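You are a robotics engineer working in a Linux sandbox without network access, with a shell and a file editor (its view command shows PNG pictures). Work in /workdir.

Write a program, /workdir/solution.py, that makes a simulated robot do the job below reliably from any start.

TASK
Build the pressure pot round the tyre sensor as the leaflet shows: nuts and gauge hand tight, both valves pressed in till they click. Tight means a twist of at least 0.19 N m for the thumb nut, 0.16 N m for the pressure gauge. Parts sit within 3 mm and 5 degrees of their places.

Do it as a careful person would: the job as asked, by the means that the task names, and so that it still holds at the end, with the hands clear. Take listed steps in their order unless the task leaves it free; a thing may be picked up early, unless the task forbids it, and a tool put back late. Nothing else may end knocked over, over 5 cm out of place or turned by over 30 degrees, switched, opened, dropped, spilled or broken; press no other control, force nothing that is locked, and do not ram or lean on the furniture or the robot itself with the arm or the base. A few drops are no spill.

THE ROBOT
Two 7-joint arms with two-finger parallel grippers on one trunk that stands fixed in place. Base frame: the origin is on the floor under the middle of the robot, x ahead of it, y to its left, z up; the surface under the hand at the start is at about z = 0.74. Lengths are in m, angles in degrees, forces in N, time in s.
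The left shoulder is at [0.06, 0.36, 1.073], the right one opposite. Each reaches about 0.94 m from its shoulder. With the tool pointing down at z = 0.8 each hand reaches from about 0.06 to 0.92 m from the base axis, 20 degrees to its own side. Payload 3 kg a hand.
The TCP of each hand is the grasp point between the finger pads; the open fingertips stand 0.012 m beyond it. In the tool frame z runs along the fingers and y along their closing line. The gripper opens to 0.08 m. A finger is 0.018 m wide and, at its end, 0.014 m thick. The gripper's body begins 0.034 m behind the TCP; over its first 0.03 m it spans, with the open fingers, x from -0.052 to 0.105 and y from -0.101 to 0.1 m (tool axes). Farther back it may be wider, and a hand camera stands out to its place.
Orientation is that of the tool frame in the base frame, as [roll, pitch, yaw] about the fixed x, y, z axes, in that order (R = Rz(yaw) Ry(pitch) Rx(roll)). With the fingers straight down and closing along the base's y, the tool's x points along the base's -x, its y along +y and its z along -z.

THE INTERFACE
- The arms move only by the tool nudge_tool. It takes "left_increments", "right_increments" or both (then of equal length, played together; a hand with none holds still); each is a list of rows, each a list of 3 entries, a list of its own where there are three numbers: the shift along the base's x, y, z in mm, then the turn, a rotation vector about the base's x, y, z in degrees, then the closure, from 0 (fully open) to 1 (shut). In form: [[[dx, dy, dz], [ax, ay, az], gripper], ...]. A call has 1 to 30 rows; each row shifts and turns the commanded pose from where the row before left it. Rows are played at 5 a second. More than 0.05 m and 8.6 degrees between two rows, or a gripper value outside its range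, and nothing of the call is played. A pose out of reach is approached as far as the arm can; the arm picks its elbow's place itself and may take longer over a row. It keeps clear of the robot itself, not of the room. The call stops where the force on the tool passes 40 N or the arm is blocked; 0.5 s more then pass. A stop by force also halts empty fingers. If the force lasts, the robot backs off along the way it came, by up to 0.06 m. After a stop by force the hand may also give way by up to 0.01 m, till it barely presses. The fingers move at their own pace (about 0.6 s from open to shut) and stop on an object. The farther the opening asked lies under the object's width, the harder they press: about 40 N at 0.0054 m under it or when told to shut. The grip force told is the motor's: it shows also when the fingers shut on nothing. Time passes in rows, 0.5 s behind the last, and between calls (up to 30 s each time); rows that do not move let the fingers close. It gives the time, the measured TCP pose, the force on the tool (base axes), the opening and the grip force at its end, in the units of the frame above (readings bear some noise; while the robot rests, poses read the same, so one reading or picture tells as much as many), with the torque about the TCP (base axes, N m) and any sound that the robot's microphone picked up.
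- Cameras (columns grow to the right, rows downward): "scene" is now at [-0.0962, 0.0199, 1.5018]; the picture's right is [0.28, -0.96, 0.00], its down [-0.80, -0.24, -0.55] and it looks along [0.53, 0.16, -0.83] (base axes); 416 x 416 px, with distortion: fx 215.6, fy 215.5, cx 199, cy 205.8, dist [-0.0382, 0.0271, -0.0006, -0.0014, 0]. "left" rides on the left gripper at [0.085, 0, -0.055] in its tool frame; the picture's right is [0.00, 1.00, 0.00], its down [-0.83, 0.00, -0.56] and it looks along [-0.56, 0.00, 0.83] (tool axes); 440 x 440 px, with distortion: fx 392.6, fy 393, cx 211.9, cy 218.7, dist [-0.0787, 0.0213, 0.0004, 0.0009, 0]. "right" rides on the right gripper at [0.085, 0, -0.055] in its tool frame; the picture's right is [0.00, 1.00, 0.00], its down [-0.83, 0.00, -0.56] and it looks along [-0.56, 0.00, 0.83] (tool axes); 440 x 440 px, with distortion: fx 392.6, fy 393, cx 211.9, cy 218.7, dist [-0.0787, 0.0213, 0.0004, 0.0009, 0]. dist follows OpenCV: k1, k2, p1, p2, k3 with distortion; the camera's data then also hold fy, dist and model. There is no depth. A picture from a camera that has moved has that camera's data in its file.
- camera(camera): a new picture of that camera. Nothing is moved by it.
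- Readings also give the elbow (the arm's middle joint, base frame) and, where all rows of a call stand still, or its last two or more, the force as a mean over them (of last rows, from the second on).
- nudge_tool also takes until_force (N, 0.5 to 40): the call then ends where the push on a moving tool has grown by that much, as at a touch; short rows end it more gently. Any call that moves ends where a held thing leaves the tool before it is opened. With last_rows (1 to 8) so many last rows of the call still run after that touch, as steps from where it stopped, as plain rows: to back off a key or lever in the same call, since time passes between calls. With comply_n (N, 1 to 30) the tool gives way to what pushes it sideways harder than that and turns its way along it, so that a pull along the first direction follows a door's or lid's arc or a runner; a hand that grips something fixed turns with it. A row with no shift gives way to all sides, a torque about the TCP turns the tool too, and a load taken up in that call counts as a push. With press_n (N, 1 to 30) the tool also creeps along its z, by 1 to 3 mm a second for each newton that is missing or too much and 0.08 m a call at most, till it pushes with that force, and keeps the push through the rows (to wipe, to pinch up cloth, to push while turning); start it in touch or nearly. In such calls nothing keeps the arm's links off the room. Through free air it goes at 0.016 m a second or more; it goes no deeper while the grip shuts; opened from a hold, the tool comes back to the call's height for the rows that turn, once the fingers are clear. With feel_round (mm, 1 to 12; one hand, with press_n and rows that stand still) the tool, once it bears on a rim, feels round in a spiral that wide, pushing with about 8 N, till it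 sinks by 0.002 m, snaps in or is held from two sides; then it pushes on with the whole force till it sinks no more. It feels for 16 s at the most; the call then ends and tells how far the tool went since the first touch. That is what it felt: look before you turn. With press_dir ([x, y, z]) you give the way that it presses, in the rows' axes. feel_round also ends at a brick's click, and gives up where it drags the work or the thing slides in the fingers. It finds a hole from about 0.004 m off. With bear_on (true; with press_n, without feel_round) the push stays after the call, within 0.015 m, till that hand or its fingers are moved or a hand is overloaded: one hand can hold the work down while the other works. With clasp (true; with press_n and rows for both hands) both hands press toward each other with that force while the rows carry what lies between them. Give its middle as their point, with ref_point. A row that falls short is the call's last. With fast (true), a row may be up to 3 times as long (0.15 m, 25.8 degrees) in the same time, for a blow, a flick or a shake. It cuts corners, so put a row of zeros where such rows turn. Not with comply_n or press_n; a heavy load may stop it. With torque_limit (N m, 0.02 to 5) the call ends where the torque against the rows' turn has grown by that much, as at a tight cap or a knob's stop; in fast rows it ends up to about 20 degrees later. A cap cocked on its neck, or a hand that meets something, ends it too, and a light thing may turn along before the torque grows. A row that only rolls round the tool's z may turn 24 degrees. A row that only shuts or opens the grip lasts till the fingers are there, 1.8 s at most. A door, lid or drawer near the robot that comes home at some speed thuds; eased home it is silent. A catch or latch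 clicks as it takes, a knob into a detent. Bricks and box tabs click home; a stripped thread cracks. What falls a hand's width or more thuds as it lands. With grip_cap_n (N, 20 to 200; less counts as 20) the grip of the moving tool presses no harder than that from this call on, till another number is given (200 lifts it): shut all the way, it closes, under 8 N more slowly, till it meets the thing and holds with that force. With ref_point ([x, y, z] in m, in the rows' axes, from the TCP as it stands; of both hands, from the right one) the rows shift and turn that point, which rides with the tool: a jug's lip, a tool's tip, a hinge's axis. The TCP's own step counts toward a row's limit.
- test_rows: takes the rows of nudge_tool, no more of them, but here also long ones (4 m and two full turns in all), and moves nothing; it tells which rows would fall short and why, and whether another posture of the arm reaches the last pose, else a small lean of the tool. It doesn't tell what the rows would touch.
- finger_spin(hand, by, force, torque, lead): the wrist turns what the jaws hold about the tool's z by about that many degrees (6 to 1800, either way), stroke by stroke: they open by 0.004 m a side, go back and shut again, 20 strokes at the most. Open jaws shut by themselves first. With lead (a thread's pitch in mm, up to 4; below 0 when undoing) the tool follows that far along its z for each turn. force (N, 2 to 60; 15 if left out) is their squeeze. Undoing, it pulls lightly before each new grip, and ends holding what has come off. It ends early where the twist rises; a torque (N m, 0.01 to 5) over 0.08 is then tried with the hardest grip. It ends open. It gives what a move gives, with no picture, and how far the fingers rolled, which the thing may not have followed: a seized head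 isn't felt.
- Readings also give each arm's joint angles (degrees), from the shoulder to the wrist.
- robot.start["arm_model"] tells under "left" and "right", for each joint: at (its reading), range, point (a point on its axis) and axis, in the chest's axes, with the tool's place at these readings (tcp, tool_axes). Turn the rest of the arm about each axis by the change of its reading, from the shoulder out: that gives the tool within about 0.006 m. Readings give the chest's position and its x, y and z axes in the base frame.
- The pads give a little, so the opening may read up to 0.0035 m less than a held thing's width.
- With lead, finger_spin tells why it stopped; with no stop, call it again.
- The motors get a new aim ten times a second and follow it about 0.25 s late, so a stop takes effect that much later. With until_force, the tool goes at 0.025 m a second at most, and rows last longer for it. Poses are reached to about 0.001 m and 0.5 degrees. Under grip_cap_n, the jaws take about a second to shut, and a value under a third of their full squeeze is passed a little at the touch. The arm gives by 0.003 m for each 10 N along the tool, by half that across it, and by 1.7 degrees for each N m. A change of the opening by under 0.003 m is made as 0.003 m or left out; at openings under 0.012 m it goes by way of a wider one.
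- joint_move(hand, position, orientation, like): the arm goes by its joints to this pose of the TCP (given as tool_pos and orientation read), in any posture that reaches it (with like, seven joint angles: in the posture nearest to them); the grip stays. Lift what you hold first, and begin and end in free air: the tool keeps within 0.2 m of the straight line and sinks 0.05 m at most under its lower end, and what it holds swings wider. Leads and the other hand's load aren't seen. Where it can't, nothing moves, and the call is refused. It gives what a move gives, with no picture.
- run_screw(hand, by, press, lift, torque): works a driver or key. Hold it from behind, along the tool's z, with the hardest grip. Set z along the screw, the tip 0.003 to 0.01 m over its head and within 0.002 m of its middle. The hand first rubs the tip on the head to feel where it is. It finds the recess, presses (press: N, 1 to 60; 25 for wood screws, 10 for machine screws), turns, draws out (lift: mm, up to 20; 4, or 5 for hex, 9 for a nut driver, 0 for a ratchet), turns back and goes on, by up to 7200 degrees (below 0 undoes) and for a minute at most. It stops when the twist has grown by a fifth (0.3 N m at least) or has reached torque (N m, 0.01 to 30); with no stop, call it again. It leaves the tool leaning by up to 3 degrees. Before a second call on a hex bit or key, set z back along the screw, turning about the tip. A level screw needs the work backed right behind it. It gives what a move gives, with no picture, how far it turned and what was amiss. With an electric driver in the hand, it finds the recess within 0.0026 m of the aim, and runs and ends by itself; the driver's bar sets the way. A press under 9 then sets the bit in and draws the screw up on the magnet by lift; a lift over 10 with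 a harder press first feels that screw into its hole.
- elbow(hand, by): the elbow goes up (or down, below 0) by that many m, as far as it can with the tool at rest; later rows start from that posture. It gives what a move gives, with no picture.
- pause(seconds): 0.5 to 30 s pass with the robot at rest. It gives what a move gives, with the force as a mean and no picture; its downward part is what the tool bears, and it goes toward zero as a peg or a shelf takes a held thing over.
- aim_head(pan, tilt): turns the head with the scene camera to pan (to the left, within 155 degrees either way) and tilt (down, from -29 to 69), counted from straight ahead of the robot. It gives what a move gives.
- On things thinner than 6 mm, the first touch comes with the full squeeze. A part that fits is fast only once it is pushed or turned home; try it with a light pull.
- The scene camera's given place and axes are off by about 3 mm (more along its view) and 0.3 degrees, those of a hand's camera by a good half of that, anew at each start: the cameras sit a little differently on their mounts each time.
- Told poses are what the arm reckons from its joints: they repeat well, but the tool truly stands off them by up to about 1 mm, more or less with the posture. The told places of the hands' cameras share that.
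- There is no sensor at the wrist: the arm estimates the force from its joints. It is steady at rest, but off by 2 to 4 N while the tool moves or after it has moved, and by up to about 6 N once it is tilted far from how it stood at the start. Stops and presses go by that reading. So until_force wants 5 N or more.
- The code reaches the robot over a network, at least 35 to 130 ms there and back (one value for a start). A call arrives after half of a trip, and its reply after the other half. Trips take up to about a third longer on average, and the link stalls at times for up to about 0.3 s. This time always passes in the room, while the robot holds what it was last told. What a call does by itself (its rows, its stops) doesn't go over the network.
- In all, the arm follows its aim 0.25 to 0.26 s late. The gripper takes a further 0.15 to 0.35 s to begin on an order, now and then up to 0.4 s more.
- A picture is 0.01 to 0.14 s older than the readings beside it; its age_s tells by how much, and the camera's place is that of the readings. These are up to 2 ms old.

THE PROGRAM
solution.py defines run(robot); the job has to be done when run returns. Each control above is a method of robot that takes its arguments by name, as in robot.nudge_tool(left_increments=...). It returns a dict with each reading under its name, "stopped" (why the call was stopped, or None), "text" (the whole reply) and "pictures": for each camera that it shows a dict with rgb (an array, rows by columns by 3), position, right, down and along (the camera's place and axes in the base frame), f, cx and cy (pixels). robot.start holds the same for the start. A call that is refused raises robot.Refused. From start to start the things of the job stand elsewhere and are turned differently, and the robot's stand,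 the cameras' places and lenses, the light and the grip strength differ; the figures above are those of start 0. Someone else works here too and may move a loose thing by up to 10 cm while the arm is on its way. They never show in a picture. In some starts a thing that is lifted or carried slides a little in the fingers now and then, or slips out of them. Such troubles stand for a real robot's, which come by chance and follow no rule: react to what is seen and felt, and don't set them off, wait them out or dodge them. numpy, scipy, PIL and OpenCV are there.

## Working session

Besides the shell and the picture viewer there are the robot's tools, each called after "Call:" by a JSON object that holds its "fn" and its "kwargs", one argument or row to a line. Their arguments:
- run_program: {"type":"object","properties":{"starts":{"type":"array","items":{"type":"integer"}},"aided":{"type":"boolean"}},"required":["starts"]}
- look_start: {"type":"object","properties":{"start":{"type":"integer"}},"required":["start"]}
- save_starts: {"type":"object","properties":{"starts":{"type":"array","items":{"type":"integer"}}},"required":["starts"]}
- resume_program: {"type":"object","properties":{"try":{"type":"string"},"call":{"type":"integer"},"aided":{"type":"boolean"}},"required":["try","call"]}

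Start 0 reads:
time_s: 0.0
left_tool_pos: [0.5389, 0.2352, 1.0756]
left_orientation: [179.8, 0.0, 179.9]
left_force: [0.0, 0.0, 0.0]
left_torque: [0.0, 0.0, 0.0]
left_grip_width: 0.0799
left_grasp_force: 0.0
left_joint angles: [8.1, -9.2, 6.3, 128.3, 1.0, 60.8, 13.7]
left_elbow: [0.0889, 0.347, 1.3981]
right_tool_pos: [0.5122, -0.186, 1.0456]
right_orientation: [-180.0, 0.0, 180.0]
right_force: [0.0, 0.0, 0.0]
right_torque: [0.0, 0.0, 0.0]
right_grip_width: 0.0799
right_grasp_force: 0.1
right_joint angles: [15.2, -9.1, 5.7, 132.9, 1.0, 56.2, 20.3]
right_elbow: [0.0882, -0.3439, 1.398]
chest position: [0.0001, -0.0001, 1.0729]
chest axes: [[1.0, 0.0, 0.0], [0.0, 1.0, 0.0], [0.0, 0.0, 1.0]]
head pan, tilt: [16.4, 56.4]
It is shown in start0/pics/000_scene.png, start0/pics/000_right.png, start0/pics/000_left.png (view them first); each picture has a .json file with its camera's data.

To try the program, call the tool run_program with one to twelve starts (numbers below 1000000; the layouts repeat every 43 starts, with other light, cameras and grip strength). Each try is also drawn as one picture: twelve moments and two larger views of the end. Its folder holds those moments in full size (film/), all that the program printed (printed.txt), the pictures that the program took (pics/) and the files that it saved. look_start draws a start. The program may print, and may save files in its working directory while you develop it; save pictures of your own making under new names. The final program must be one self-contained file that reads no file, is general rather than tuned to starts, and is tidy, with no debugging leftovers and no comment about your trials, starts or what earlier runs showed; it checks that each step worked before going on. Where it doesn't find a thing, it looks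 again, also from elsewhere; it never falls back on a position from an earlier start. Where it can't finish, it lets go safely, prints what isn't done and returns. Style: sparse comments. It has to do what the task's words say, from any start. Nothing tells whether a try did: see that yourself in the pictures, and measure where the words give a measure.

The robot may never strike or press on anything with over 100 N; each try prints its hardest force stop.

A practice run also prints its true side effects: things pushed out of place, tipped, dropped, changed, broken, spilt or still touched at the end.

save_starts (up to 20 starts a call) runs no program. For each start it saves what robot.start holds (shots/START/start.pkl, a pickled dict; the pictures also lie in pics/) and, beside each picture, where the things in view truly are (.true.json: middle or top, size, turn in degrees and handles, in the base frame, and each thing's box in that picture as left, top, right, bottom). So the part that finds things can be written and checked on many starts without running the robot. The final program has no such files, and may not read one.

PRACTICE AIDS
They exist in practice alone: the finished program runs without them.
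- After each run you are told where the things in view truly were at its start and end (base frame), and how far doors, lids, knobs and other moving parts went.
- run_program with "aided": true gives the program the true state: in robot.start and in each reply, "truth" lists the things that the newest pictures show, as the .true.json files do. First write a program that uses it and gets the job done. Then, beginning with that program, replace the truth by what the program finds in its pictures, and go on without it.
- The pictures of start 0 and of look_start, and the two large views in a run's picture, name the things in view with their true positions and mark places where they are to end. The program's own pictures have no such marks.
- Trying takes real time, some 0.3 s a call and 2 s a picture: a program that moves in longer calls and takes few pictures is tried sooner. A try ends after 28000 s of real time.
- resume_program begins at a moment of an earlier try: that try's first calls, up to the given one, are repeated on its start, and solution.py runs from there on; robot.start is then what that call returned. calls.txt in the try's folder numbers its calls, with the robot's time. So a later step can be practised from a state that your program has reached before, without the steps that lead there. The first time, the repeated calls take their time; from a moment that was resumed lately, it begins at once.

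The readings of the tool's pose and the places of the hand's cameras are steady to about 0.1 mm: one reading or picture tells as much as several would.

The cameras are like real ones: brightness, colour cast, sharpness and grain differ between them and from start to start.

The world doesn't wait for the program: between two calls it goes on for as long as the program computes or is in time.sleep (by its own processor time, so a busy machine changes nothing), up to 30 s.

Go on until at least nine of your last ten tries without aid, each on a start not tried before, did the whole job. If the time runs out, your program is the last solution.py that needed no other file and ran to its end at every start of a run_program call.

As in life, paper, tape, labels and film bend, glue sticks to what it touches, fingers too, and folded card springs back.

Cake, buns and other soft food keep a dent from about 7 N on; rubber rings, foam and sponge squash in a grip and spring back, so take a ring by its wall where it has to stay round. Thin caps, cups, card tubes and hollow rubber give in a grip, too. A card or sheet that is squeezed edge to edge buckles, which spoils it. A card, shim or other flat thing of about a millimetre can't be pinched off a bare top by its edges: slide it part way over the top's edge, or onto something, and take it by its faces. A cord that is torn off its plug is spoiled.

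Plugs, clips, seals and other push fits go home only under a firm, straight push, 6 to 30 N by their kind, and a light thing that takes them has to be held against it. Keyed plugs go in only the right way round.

```bash
cd /workdir; ls -laR . | head -50; for f in start0/pics/*.json; do echo $f; cat $f; echo; done; nproc; free -g; python3 -V; pip list 2>/dev/null
```

```text
.:
total 16
drwxr-xr-x  4 agent agent 4096 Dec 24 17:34 .
drwxr-xr-x 22 root  root  4096 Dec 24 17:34 ..
drwxr-xr-x  2 agent agent 4096 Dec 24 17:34 pics
drwxr-xr-x  3 agent agent 4096 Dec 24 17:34 start0

./pics:
total 8
drwxr-xr-x 2 agent agent 4096 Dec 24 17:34 .
drwxr-xr-x 4 agent agent 4096 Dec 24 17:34 ..

./start0:
total 12
drwxr-xr-x 3 agent agent 4096 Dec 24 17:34 .
drwxr-xr-x 4 agent agent 4096 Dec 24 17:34 ..
drwxr-xr-x 2 agent agent 4096 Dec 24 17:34 pics

./start0/pics:
total 816
drwxr-xr-x 2 agent agent   4096 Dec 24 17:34 .
drwxr-xr-x 3 agent agent   4096 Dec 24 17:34 ..
-rw-r--r-- 1 agent agent    272 Jan  1  1970 000_left.json
-rw-r--r-- 1 agent agent 255276 Jan  1  1970 000_left.png
-rw-r--r-- 1 agent agent    276 Jan  1  1970 000_right.json
-rw-r--r-- 1 agent agent 269471 Jan  1  1970 000_right.png
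-rw-r--r-- 1 agent agent    278 Jan  1  1970 000_scene.json
-rw-r--r-- 1 agent agent 284328 Jan  1  1970 000_scene.png
start0/pics/000_left.json
{"position": [0.4538, 0.2348, 1.13], "right": [0.0042, 1.0, 0.0025], "down": [0.8264, -0.0049, 0.5631], "along": [0.5631, -0.0003, -0.8264], "f": 392.6, "cx": 211.9, "cy": 218.7, "fy": 393.0, "dist": [-0.0787, 0.0213, 0.0004, 0.0009, 0], "model": "radial", "age_s": 0.043}
start0/pics/000_right.json
{"position": [0.4272, -0.1857, 1.0999], "right": [0.0026, 1.0, -0.0011], "down": [0.8266, -0.0016, 0.5627], "along": [0.5627, -0.0025, -0.8266], "f": 392.6, "cx": 211.9, "cy": 218.7, "fy": 393.0, "dist": [-0.0787, 0.0213, 0.0004, 0.0009, 0], "model": "radial", "age_s": 0.035}
start0/pics/000_scene.json
{"position": [-0.0962, 0.0199, 1.5018], "right": [0.2827, -0.9592, 0.0], "down": [-0.7988, -0.2354, -0.5536], "along": [0.531, 0.1565, -0.8328], "f": 215.6, "cx": 199.0, "cy": 205.8, "fy": 215.5, "dist": [-0.0382, 0.0271, -0.0006, -0.0014, 0], "model": "radial", "age_s": 0.024}
2
               total        used        free      shared  buff/cache   available
Mem:               3           0           3           0           0           3
Swap:              0           0           0
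Python 3.13.15
```

View /workdir/start0/pics/000_scene.png

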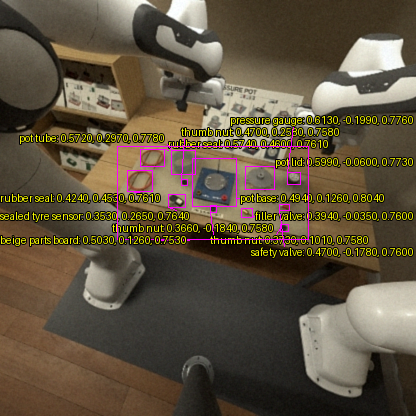

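View /workdir/start0/pics/000_right.png

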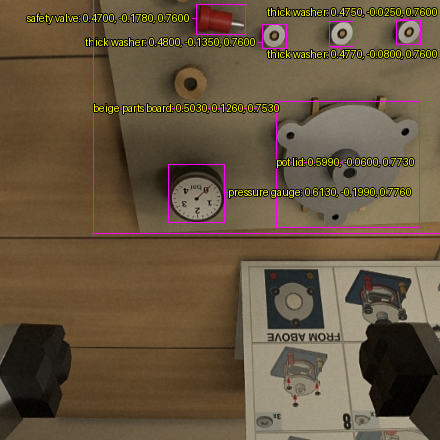

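View /workdir/start0/pics/000_left.png

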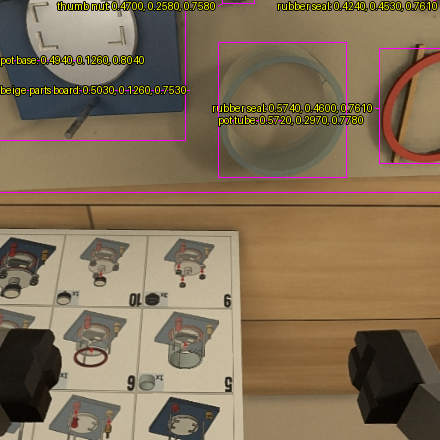

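Call:
{"fn": "save_starts", "kwargs": {
  "starts": [0,1,2,3,4,5,6,7,8,9,10,11,12,13,14,15,16,17,18,19]
}}

```text
shots/0: start.pkl, pics/000_scene.true.json, pics/000_right.true.json, pics/000_left.true.json
shots/1: start.pkl, pics/000_scene.true.json, pics/000_right.true.json, pics/000_left.true.json
shots/2: start.pkl, pics/000_scene.true.json, pics/000_right.true.json, pics/000_left.true.json
shots/3: start.pkl, pics/000_scene.true.json, pics/000_right.true.json, pics/000_left.true.json
shots/4: start.pkl, pics/000_scene.true.json, pics/000_right.true.json, pics/000_left.true.json
shots/5: start.pkl, pics/000_scene.true.json, pics/000_right.true.json, pics/000_left.true.json
shots/6: start.pkl, pics/000_scene.true.json, pics/000_right.true.json, pics/000_left.true.json
shots/7: start.pkl, pics/000_scene.true.json, pics/000_right.true.json, pics/000_left.true.json
shots/8: start.pkl, pics/000_scene.true.json, pics/000_right.true.json, pics/000_left.true.json
shots/9: start.pkl, pics/000_scene.true.json, pics/000_right.true.json, pics/000_left.true.json
shots/10: start.pkl, pics/000_scene.true.json, pics/000_right.true.json, pics/000_left.true.json
shots/11: start.pkl, pics/000_scene.true.json, pics/000_right.true.json, pics/000_left.true.json
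shots/12: start.pkl, pics/000_scene.true.json, pics/000_right.true.json, pics/000_left.true.json
shots/13: start.pkl, pics/000_scene.true.json, pics/000_right.true.json, pics/000_left.true.json
shots/14: start.pkl, pics/000_scene.true.json, pics/000_right.true.json, pics/000_left.true.json
shots/15: start.pkl, pics/000_scene.true.json, pics/000_right.true.json, pics/000_left.true.json
shots/16: start.pkl, pics/000_scene.true.json, pics/000_right.true.json, pics/000_left.true.json
shots/17: start.pkl, pics/000_scene.true.json, pics/000_right.true.json, pics/000_left.true.json
shots/18: start.pkl, pics/000_scene.true.json, pics/000_right.true.json, pics/000_left.true.json
shots/19: start.pkl, pics/000_scene.true.json, pics/000_right.true.json, pics/000_left.true.json
```

Call:
{"fn": "look_start", "kwargs": {
  "start": 1
}}

```text
time_s: 0.0
left_tool_pos: [0.579, 0.2322, 1.0004]
left_orientation: [-180.0, 0.1, 179.9]
left_force: [0.0, 0.0, 0.0]
left_torque: [0.0, 0.0, 0.0]
left_grip_width: 0.08
left_grasp_force: 0.0
left_joint angles: [9.1, 2.5, 4.8, 126.5, -0.3, 50.9, 14.0]
left_elbow: [0.154, 0.3381, 1.385]
right_tool_pos: [0.5598, -0.2255, 1.0776]
right_orientation: [180.0, 0.0, -179.9]
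right_force: [0.0, 0.0, 0.0]
right_torque: [0.0, 0.0, 0.0]
right_grip_width: 0.08
right_grasp_force: 0.0
right_joint angles: [9.5, -5.4, 5.4, 123.9, 0.6, 61.4, 14.5]
right_elbow: [0.1101, -0.344, 1.395]
chest position: [0.0001, 0.0, 1.073]
chest axes: [[1.0, 0.0004, 0.0], [-0.0004, 1.0, 0.0], [0.0, 0.0, 1.0]]
head pan, tilt: [5.1, 46.8]
pictures: runs/002_start1/pics/000_scene.png, runs/002_start1/pics/000_right.png, runs/002_start1/pics/000_left.png
```

```bash
cd /workdir; cat shots/0/pics/000_scene.true.json | python3 -m json.tool --compact; python3 -c "
import pickle
s=pickle.load(open('shots/0/start.pkl','rb'))
for k,v in s.items():
    if k=='pictures':
        for c,p in v.items(): print(c,{a:(b if a!='rgb' else b.shape) for a,b in p.items()})
    else: print(k,repr(v))
"; python3 -c "import cv2,scipy,numpy,PIL;print(cv2.__version__,scipy.__version__,numpy.__version__,PIL.__version__)"; python3 -c "import matplotlib"; python3 -c "import torch"; python3 -c "import sklearn"; which gcc g++
```

```text
{"time_s":0.0,"things":[{"name":"pot base","centre":[0.494,0.126,0.804],"size":[0.16,0.175,0.106],"yaw":-87.0,"tilt":0,"foot_top_z":[0.751,0.857],"box":[192,158,236,206]},{"name":"sealed tyre sensor","centre":[0.353,0.265,0.764],"size":[0.067,0.067,0.025],"yaw":69.0,"tilt":0,"foot_top_z":[0.751,0.776],"box":[168,194,185,207]},{"name":"rubber seal","centre":[0.574,0.46,0.761],"size":[0.113,0.113,0.005],"yaw":-87.0,"tilt":0,"foot_top_z":[0.759,0.764],"box":[140,149,164,166]},{"name":"pot tube","centre":[0.572,0.297,0.778],"size":[0.109,0.109,0.055],"yaw":-20.0,"tilt":0,"foot_top_z":[0.751,0.806],"box":[171,150,195,174]},{"name":"rubber seal","centre":[0.424,0.453,0.761],"size":[0.113,0.113,0.005],"yaw":-87.0,"tilt":0,"foot_top_z":[0.759,0.764],"box":[127,170,152,191]},{"name":"pot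 lid","centre":[0.599,-0.06,0.773],"size":[0.13,0.13,0.028],"yaw":-87.0,"tilt":0,"foot_top_z":[0.759,0.787],"box":[245,166,274,189]},{"name":"thick washer","centre":[0.475,-0.025,0.76],"size":[0.018,0.018,0.003],"yaw":-87.0,"tilt":0,"foot_top_z":[0.759,0.762]},{"name":"thick washer","centre":[0.477,-0.08,0.76],"size":[0.018,0.018,0.003],"yaw":-87.0,"tilt":0,"foot_top_z":[0.759,0.762]},{"name":"thick washer","centre":[0.48,-0.135,0.76],"size":[0.018,0.018,0.003],"yaw":-87.0,"tilt":0,"foot_top_z":[0.759,0.762]},{"name":"thumb nut","centre":[0.366,-0.184,0.758],"size":[0.026,0.026,0.015],"yaw":-163.0,"tilt":0,"foot_top_z":[0.751,0.766],"box":[280,224,288,231]},{"name":"thumb nut","centre":[0.47,0.258,0.758],"size":[0.026,0.026,0.015],"yaw":0.0,"tilt":0,"foot_top_z":[0.751,0.766],"box":[181,179,187,185]},{"name":"thumb nut","centre":[0.373,0.101,0.758],"size":[0.026,0.026,0.015],"yaw":101.0,"tilt":0,"foot_top_z":[0.751,0.766],"box":[210,205,216,212]},{"name":"pressure gauge","centre":[0.613,-0.199,0.776],"size":[0.05,0.05,0.04],"yaw":-87.0,"tilt":0,"foot_top_z":[0.756,0.796],"box":[287,172,300,184]},{"name":"filler valve","centre":[0.394,-0.035,0.76],"size":[0.018,0.018,0.048],"yaw":-116.0,"tilt":90,"foot_top_z":[0.751,0.769],"box":[241,208,252,217]},{"name":"safety valve","centre":[0.47,-0.178,0.76],"size":[0.02,0.02,0.038],"yaw":79.0,"tilt":84,"foot_top_z":[0.748,0.772],"box":[279,204,289,210]},{"name":"beige parts board","centre":[0.503,0.126,0.753],"size":[0.8,0.33,0.026],"yaw":-87.0,"tilt":0,"foot_top_z":[0.74,0.766],"box":[117,146,308,239]}]}
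stopped None
text 'time_s: 0.0\nleft_tool_pos: [0.5389, 0.2352, 1.0756]\nleft_orientation: [179.8, 0.0, 179.9]\nleft_force: [0.0, 0.0, 0.0]\nleft_torque: [0.0, 0.0, 0.0]\nleft_grip_width: 0.0799\nleft_grasp_force: 0.0\nleft_joint angles: [8.1, -9.2, 6.3, 128.3, 1.0, 60.8, 13.7]\nleft_elbow: [0.0889, 0.347, 1.3981]\nright_tool_pos: [0.5122, -0.186, 1.0456]\nright_orientation: [-180.0, 0.0, 180.0]\nright_force: [0.0, 0.0, 0.0]\nright_torque: [0.0, 0.0, 0.0]\nright_grip_width: 0.0799\nright_grasp_force: 0.1\nright_joint angles: [15.2, -9.1, 5.7, 132.9, 1.0, 56.2, 20.3]\nright_elbow: [0.0882, -0.3439, 1.398]\nchest position: [0.0001, -0.0001, 1.0729]\nchest axes: [[1.0, 0.0, 0.0], [0.0, 1.0, 0.0], [0.0, 0.0, 1.0]]\nhead pan, tilt: [16.4, 56.4]'
time_s 0.0
left_tool_pos [0.5389, 0.2352, 1.0756]
left_orientation [179.8, 0.0, 179.9]
left_force [0.0, 0.0, 0.0]
left_torque [0.0, 0.0, 0.0]
left_grip_width 0.0799
left_grasp_force 0.0
left_joint angles [8.1, -9.2, 6.3, 128.3, 1.0, 60.8, 13.7]
left_elbow [0.0889, 0.347, 1.3981]
right_tool_pos [0.5122, -0.186, 1.0456]
right_orientation [-180.0, 0.0, 180.0]
right_force [0.0, 0.0, 0.0]
right_torque [0.0, 0.0, 0.0]
right_grip_width 0.0799
right_grasp_force 0.1
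right_joint angles [15.2, -9.1, 5.7, 132.9, 1.0, 56.2, 20.3]
right_elbow [0.0882, -0.3439, 1.398]
chest position [0.0001, -0.0001, 1.0729]
chest axes [[1.0, 0.0, 0.0], [0.0, 1.0, 0.0], [0.0, 0.0, 1.0]]
head pan, tilt [16.4, 56.4]
scene {'position': array([-0.0962,  0.0199,  1.5018]), 'right': array([ 0.2827, -0.9592,  0.    ]), 'down': array([-0.7988, -0.2354, -0.5536]), 'along': array([ 0.531 ,  0.1565, -0.8328]), 'f': 215.6, 'cx': 199.0, 'cy': 205.8, 'fy': 215.5, 'dist': array([-0.0382,  0.0271, -0.0006, -0.0014,  0.    ]), 'model': 'radial', 'age_s': 0.024, 'rgb': (416, 416, 3)}
right {'position': array([ 0.4272, -0.1857,  1.0999]), 'right': array([ 0.0026,  1.    , -0.0011]), 'down': array([ 0.8266, -0.0016,  0.5627]), 'along': array([ 0.5627, -0.0025, -0.8266]), 'f': 392.6, 'cx': 211.9, 'cy': 218.7, 'fy': 393.0, 'dist': array([-0.0787,  0.0213,  0.0004,  0.0009,  0.    ]), 'model': 'radial', 'age_s': 0.035, 'rgb': (440, 440, 3)}
left {'position': array([0.4538, 0.2348, 1.13  ]), 'right': array([0.0042, 1.    , 0.0025]), 'down': array([ 0.8264, -0.0049,  0.5631]), 'along': array([ 5.631e-01, -3.000e-04, -8.264e-01]), 'f': 392.6, 'cx': 211.9, 'cy': 218.7, 'fy': 393.0, 'dist': array([-0.0787,  0.0213,  0.0004,  0.0009,  0.    ]), 'model': 'radial', 'age_s': 0.043, 'rgb': (440, 440, 3)}
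arm_model {'left': {'at': [8.06, -9.15, 6.35, 128.32, 0.96, 60.78, 13.72], 'range': [[-164.0, 164.0], [-99.0, 99.0], [-164.0, 164.0], [6.0, 174.0], [-164.0, 164.0], [-33.0, 179.0], [-209.0, 119.0]], 'point': [[0.06, 0.36, 0.0], [0.06, 0.36, 0.0], [0.0102, 0.367, 0.312], [0.0891, 0.3467, 0.325], [0.4533, 0.2558, 0.2096], [0.4533, 0.2558, 0.2096], [0.5389, 0.235, 0.1026]], 'axis': [[0.0, 0.0, -1.0], [0.1402, 0.9901, 0.0], [0.1575, -0.0223, -0.9873], [0.2474, 0.9688, 0.0176], [-0.8477, 0.2076, 0.4881], [0.2395, 0.9709, 0.003], [-0.0008, -0.0029, 1.0]], 'slides': [False, False, False, False, False, False, False], 'tcp': [0.5389, 0.2353, 0.0026], 'tool_axes': [[-1.0, 0.0023, -0.0008], [0.0023, 1.0, 0.0029], [0.0008, 0.0029, -1.0]]}, 'right': {'at': [15.21, -9.13, 5.69, 132.92, 1.04, 56.15, 20.29], 'range': [[-164.0, 164.0], [-99.0, 99.0], [-164.0, 164.0], [6.0, 174.0], [-164.0, 164.0], [-33.0, 179.0], [-209.0, 119.0]], 'point': [[0.06, -0.36, 0.0], [0.06, -0.36, 0.0], [0.0116, -0.3732, 0.312], [0.0877, -0.344, 0.325], [0.4296, -0.2164, 0.1797], [0.4296, -0.2164, 0.1797], [0.5122, -0.186, 0.0727]], 'axis': [[0.0, 0.0, 1.0], [-0.2624, 0.965, 0.0], [-0.153, -0.0416, 0.9873], [-0.3556, 0.9345, -0.0157], [0.7794, 0.2872, -0.5568], [-0.3461, 0.9382, -0.0006], [0.0003, -0.0005, -1.0]], 'slides': [False, False, False, False, False, False, False], 'tcp': [0.5122, -0.186, -0.0273], 'tool_axes': [[-1.0, 0.0008, -0.0003], [0.0008, 1.0, -0.0005], [0.0003, -0.0005, -1.0]]}}
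4.12.0 1.16.1 2.3.5 12.3.0Traceback (most recent call last):
  File "<string>", line 1, in <module>
    import matplotlib
ModuleNotFoundError: No module named 'matplotlib'
Traceback (most recent call last):
  File "<string>", line 1, in <module>
    import torch
ModuleNotFoundError: No module named 'torch'
Traceback (most recent call last):
  File "<string>", line 1, in <module>
    import sklearn
ModuleNotFoundError: No module named 'sklearn'
which: no gcc in (/usr/local/sbin:/usr/local/bin:/usr/sbin:/usr/bin:/sbin:/bin)
which: no g++ in (/usr/local/sbin:/usr/local/bin:/usr/sbin:/usr/bin:/sbin:/bin)
```

View /workdir/runs/002_start1/pics/000_scene.png

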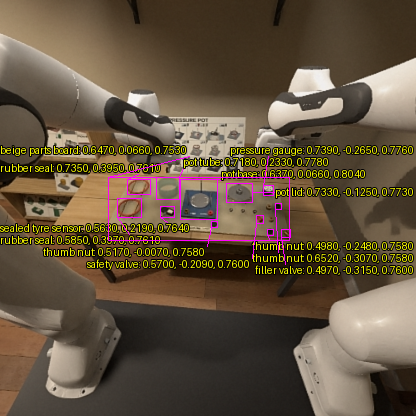

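Call:
{"fn": "save_starts", "kwargs": {
  "starts": [20,21,22,23,24,25,26,27,28,29,30,31,32,33,34,35,36,37,38,39]
}}

```text
shots/20: start.pkl, pics/000_scene.true.json, pics/000_right.true.json, pics/000_left.true.json
shots/21: start.pkl, pics/000_scene.true.json, pics/000_right.true.json, pics/000_left.true.json
shots/22: start.pkl, pics/000_scene.true.json, pics/000_right.true.json, pics/000_left.true.json
shots/23: start.pkl, pics/000_scene.true.json, pics/000_right.true.json, pics/000_left.true.json
shots/24: start.pkl, pics/000_scene.true.json, pics/000_right.true.json, pics/000_left.true.json
shots/25: start.pkl, pics/000_scene.true.json, pics/000_right.true.json, pics/000_left.true.json
shots/26: start.pkl, pics/000_scene.true.json, pics/000_right.true.json, pics/000_left.true.json
shots/27: start.pkl, pics/000_scene.true.json, pics/000_right.true.json, pics/000_left.true.json
shots/28: start.pkl, pics/000_scene.true.json, pics/000_right.true.json, pics/000_left.true.json
shots/29: start.pkl, pics/000_scene.true.json, pics/000_right.true.json, pics/000_left.true.json
shots/30: start.pkl, pics/000_scene.true.json, pics/000_right.true.json, pics/000_left.true.json
shots/31: start.pkl, pics/000_scene.true.json, pics/000_right.true.json, pics/000_left.true.json
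shots/32: start.pkl, pics/000_scene.true.json, pics/000_right.true.json, pics/000_left.true.json
shots/33: start.pkl, pics/000_scene.true.json, pics/000_right.true.json, pics/000_left.true.json
shots/34: start.pkl, pics/000_scene.true.json, pics/000_right.true.json, pics/000_left.true.json
shots/35: start.pkl, pics/000_scene.true.json, pics/000_right.true.json, pics/000_left.true.json
shots/36: start.pkl, pics/000_scene.true.json, pics/000_right.true.json, pics/000_left.true.json
shots/37: start.pkl, pics/000_scene.true.json, pics/000_right.true.json, pics/000_left.true.json
shots/38: start.pkl, pics/000_scene.true.json, pics/000_right.true.json, pics/000_left.true.json
shots/39: start.pkl, pics/000_scene.true.json, pics/000_right.true.json, pics/000_left.true.json
```

Call:
{"fn": "save_starts", "kwargs": {
  "starts": [40,41,42]
}}

```text
shots/40: start.pkl, pics/000_scene.true.json, pics/000_right.true.json, pics/000_left.true.json
shots/41: start.pkl, pics/000_scene.true.json, pics/000_right.true.json, pics/000_left.true.json
shots/42: start.pkl, pics/000_scene.true.json, pics/000_right.true.json, pics/000_left.true.json
```

```bash
cd /workdir; mkdir -p dev v; cat > dev/mont.py <<'E'
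import sys,cv2,numpy as np
def mont(files,out,cols=3,scale=1.0):
    ims=[]
    for f in files:
        im=cv2.imread(f) if isinstance(f,str) else f
        if scale!=1: im=cv2.resize(im,None,fx=scale,fy=scale,interpolation=cv2.INTER_CUBIC if scale>1 else cv2.INTER_AREA)
        ims.append(im)
    h=max(i.shape[0] for i in ims); w=max(i.shape[1] for i in ims)
    rows=(len(ims)+cols-1)//cols
    M=np.zeros((rows*h,cols*w,3),np.uint8)
    for k,i in enumerate(ims):
        M[k//cols*h:k//cols*h+i.shape[0],k%cols*w:k%cols*w+i.shape[1]]=i
    cv2.imwrite(out,M)
if __name__=='__main__':
    mont(sys.argv[4:],sys.argv[1],int(sys.argv[2]),float(sys.argv[3]))
E
python3 dev/mont.py v/a.png 3 1.2 shots/{0,1,2}/pics/000_{scene,left,right}.png
python3 - <<'E'
import json,numpy as np,pickle
for s in range(43):
    t=json.load(open(f'/workdir/shots/{s}/pics/000_scene.true.json'))['things']
    b=[x for x in t if x['name']=='beige parts board'][0]
    st=pickle.load(open(f'/workdir/shots/{s}/start.pkl','rb'))
    print(s,b['centre'],b['yaw'],b['size'],len(t),st['left_tool_pos'],st['right_tool_pos'],st['head pan, tilt'],st['chest position'])
E
```

```text
0 [0.503, 0.126, 0.753] -87.0 [0.8, 0.33, 0.026] 16 [0.5389, 0.2352, 1.0756] [0.5122, -0.186, 1.0456] [16.4, 56.4] [0.0001, -0.0001, 1.0729]
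1 [0.647, 0.066, 0.753] -91.0 [0.8, 0.33, 0.026] 16 [0.579, 0.2322, 1.0004] [0.5598, -0.2255, 1.0776] [5.1, 46.8] [0.0001, 0.0, 1.073]
2 [0.594, 0.177, 0.753] -88.0 [0.8, 0.33, 0.026] 13 [0.4905, 0.2946, 1.0203] [0.6775, -0.1753, 1.0715] [18.3, 53.8] [0.0002, -0.0002, 1.073]
3 [0.613, 0.178, 0.753] -90.0 [0.8, 0.33, 0.026] 16 [0.5349, 0.3277, 1.0815] [0.5258, -0.1166, 1.0196] [7.2, 45.8] [0.0, -0.0, 1.0731]
4 [0.665, 0.02, 0.753] -90.0 [0.8, 0.33, 0.026] 15 [0.5428, 0.2009, 1.0348] [0.4896, -0.2781, 1.0513] [-0.2, 46.1] [0.0001, 0.0001, 1.0729]
5 [0.563, 0.024, 0.753] -90.0 [0.8, 0.33, 0.026] 16 [0.5933, 0.2526, 1.0691] [0.533, -0.219, 1.0174] [-0.5, 58.0] [-0.0001, -0.0001, 1.0728]
6 [0.604, 0.15, 0.753] -90.0 [0.8, 0.33, 0.026] 16 [0.5127, 0.2488, 1.0006] [0.5278, -0.1294, 1.0752] [10.2, 47.8] [0.0001, 0.0001, 1.0731]
7 [0.715, 0.03, 0.753] -89.0 [0.8, 0.33, 0.026] 16 [0.6006, 0.1891, 0.9971] [0.4762, -0.2318, 1.0963] [-4.8, 36.6] [-0.0002, 0.0001, 1.0731]
8 [0.665, 0.068, 0.753] -91.0 [0.8, 0.33, 0.026] 16 [0.4944, 0.1865, 1.0632] [0.5728, -0.2633, 1.0884] [6.6, 50.7] [0.0001, -0.0002, 1.0729]
9 [0.561, 0.133, 0.753] -90.0 [0.8, 0.33, 0.026] 14 [0.5712, 0.3871, 1.0805] [0.6138, -0.1676, 1.0686] [10.6, 44.2] [-0.0001, 0.0002, 1.073]
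10 [0.614, 0.014, 0.753] -90.0 [0.8, 0.33, 0.026] 15 [0.6099, 0.2543, 1.0655] [0.5568, -0.3071, 1.0252] [2.8, 40.9] [0.0, 0.0, 1.073]
11 [0.555, 0.117, 0.753] -88.0 [0.8, 0.33, 0.026] 16 [0.5968, 0.2474, 1.0516] [0.4881, -0.1743, 1.0157] [8.3, 45.1] [0.0001, -0.0, 1.0731]
12 [0.613, 0.142, 0.753] -89.0 [0.8, 0.33, 0.026] 10 [0.5299, 0.3832, 1.0361] [0.6732, -0.1209, 1.0985] [17.2, 48.6] [0.0001, 0.0002, 1.073]
13 [0.615, 0.04, 0.753] -90.0 [0.8, 0.33, 0.026] 16 [0.5318, 0.2319, 1.0834] [0.5214, -0.2409, 1.0708] [-1.6, 52.9] [0.0002, -0.0002, 1.0729]
14 [0.615, 0.09, 0.753] -90.0 [0.8, 0.33, 0.026] 16 [0.6166, 0.2685, 1.0973] [0.4856, -0.1993, 1.0877] [7.4, 43.5] [-0.0, -0.0001, 1.0732]
15 [0.599, 0.105, 0.753] -88.0 [0.8, 0.33, 0.026] 16 [0.5639, 0.2584, 1.0893] [0.6364, -0.1695, 1.0559] [9.7, 50.4] [0.0001, -0.0001, 1.0731]
16 [0.567, 0.143, 0.753] -90.0 [0.8, 0.33, 0.026] 16 [0.6161, 0.259, 1.0306] [0.5468, -0.1426, 1.0646] [14.8, 57.1] [0.0002, -0.0001, 1.0729]
17 [0.616, 0.054, 0.753] -90.0 [0.8, 0.33, 0.026] 14 [0.6102, 0.1738, 1.0772] [0.6214, -0.3143, 1.0302] [4.3, 43.0] [-0.0002, 0.0001, 1.0731]
18 [0.664, 0.054, 0.753] -89.0 [0.8, 0.33, 0.026] 16 [0.6067, 0.2493, 1.0273] [0.5306, -0.2009, 1.0654] [5.6, 49.5] [-0.0, -0.0001, 1.0729]
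19 [0.59, 0.011, 0.753] -91.0 [0.8, 0.33, 0.026] 16 [0.5139, 0.1348, 1.0038] [0.5597, -0.2535, 1.0482] [-3.3, 52.5] [-0.0, -0.0, 1.0732]
20 [0.55, 0.135, 0.753] -91.0 [0.8, 0.33, 0.026] 16 [0.5655, 0.3231, 0.9979] [0.4056, -0.0633, 1.0573] [7.5, 51.6] [0.0, 0.0001, 1.0731]
21 [0.463, 0.047, 0.753] -89.0 [0.8, 0.33, 0.026] 14 [0.5284, 0.22, 1.0328] [0.5879, -0.2679, 1.0451] [5.1, 62.8] [0.0, -0.0001, 1.073]
22 [0.565, 0.14, 0.753] -90.0 [0.8, 0.33, 0.026] 16 [0.5009, 0.3065, 1.0113] [0.5617, -0.156, 1.0951] [8.8, 49.0] [0.0001, -0.0001, 1.0729]
23 [0.562, 0.022, 0.753] -89.0 [0.8, 0.33, 0.026] 16 [0.5151, 0.1307, 1.0739] [0.5402, -0.3004, 1.0892] [9.0, 54.1] [0.0001, 0.0, 1.0731]
24 [0.571, 0.151, 0.753] -90.0 [0.8, 0.33, 0.026] 16 [0.5506, 0.3982, 1.0003] [0.5535, -0.2039, 1.0492] [4.8, 42.6] [0.0, -0.0, 1.073]
25 [0.615, 0.04, 0.753] -90.0 [0.8, 0.33, 0.026] 16 [0.4843, 0.1707, 1.1027] [0.5298, -0.1919, 1.0424] [0.8, 48.1] [-0.0001, -0.0001, 1.0731]
26 [0.515, 0.14, 0.753] -90.0 [0.8, 0.33, 0.026] 13 [0.5013, 0.367, 1.0839] [0.6017, -0.1998, 1.0961] [6.6, 59.1] [0.0, 0.0001, 1.0729]
27 [0.567, 0.006, 0.753] -91.0 [0.8, 0.33, 0.026] 16 [0.5447, 0.2089, 1.0968] [0.4831, -0.3055, 1.0892] [-3.8, 55.4] [0.0, 0.0001, 1.0728]
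28 [0.495, 0.138, 0.753] -89.0 [0.8, 0.33, 0.026] 14 [0.4922, 0.3072, 1.0695] [0.549, -0.1126, 0.9972] [9.5, 46.4] [-0.0001, -0.0001, 1.0731]
29 [0.541, 0.101, 0.753] -91.0 [0.8, 0.33, 0.026] 16 [0.5753, 0.2753, 1.0916] [0.5048, -0.1632, 1.0647] [4.7, 53.3] [0.0001, 0.0, 1.073]
30 [0.663, 0.046, 0.753] -91.0 [0.8, 0.33, 0.026] 16 [0.6281, 0.2676, 1.0242] [0.5144, -0.2907, 1.0909] [4.4, 46.3] [0.0001, 0.0, 1.0731]
31 [0.515, 0.09, 0.753] -90.0 [0.8, 0.33, 0.026] 14 [0.5692, 0.268, 1.0513] [0.5708, -0.3204, 1.1016] [3.6, 42.7] [-0.0001, 0.0, 1.0729]
32 [0.496, 0.14, 0.753] -89.0 [0.8, 0.33, 0.026] 13 [0.4627, 0.2718, 1.0949] [0.6125, -0.1767, 1.0621] [9.6, 56.0] [0.0, 0.0001, 1.0731]
33 [0.565, 0.14, 0.753] -90.0 [0.8, 0.33, 0.026] 16 [0.4629, 0.245, 1.0738] [0.5242, -0.144, 1.0466] [12.2, 52.5] [-0.0, -0.0001, 1.0729]
34 [0.617, 0.111, 0.753] -91.0 [0.8, 0.33, 0.026] 14 [0.5328, 0.2606, 1.0336] [0.6006, -0.2724, 1.0366] [8.0, 47.7] [-0.0, 0.0001, 1.073]Traceback (most recent call last):
  File "<stdin>", line 4, in <module>
IndexError: list index out of range
```

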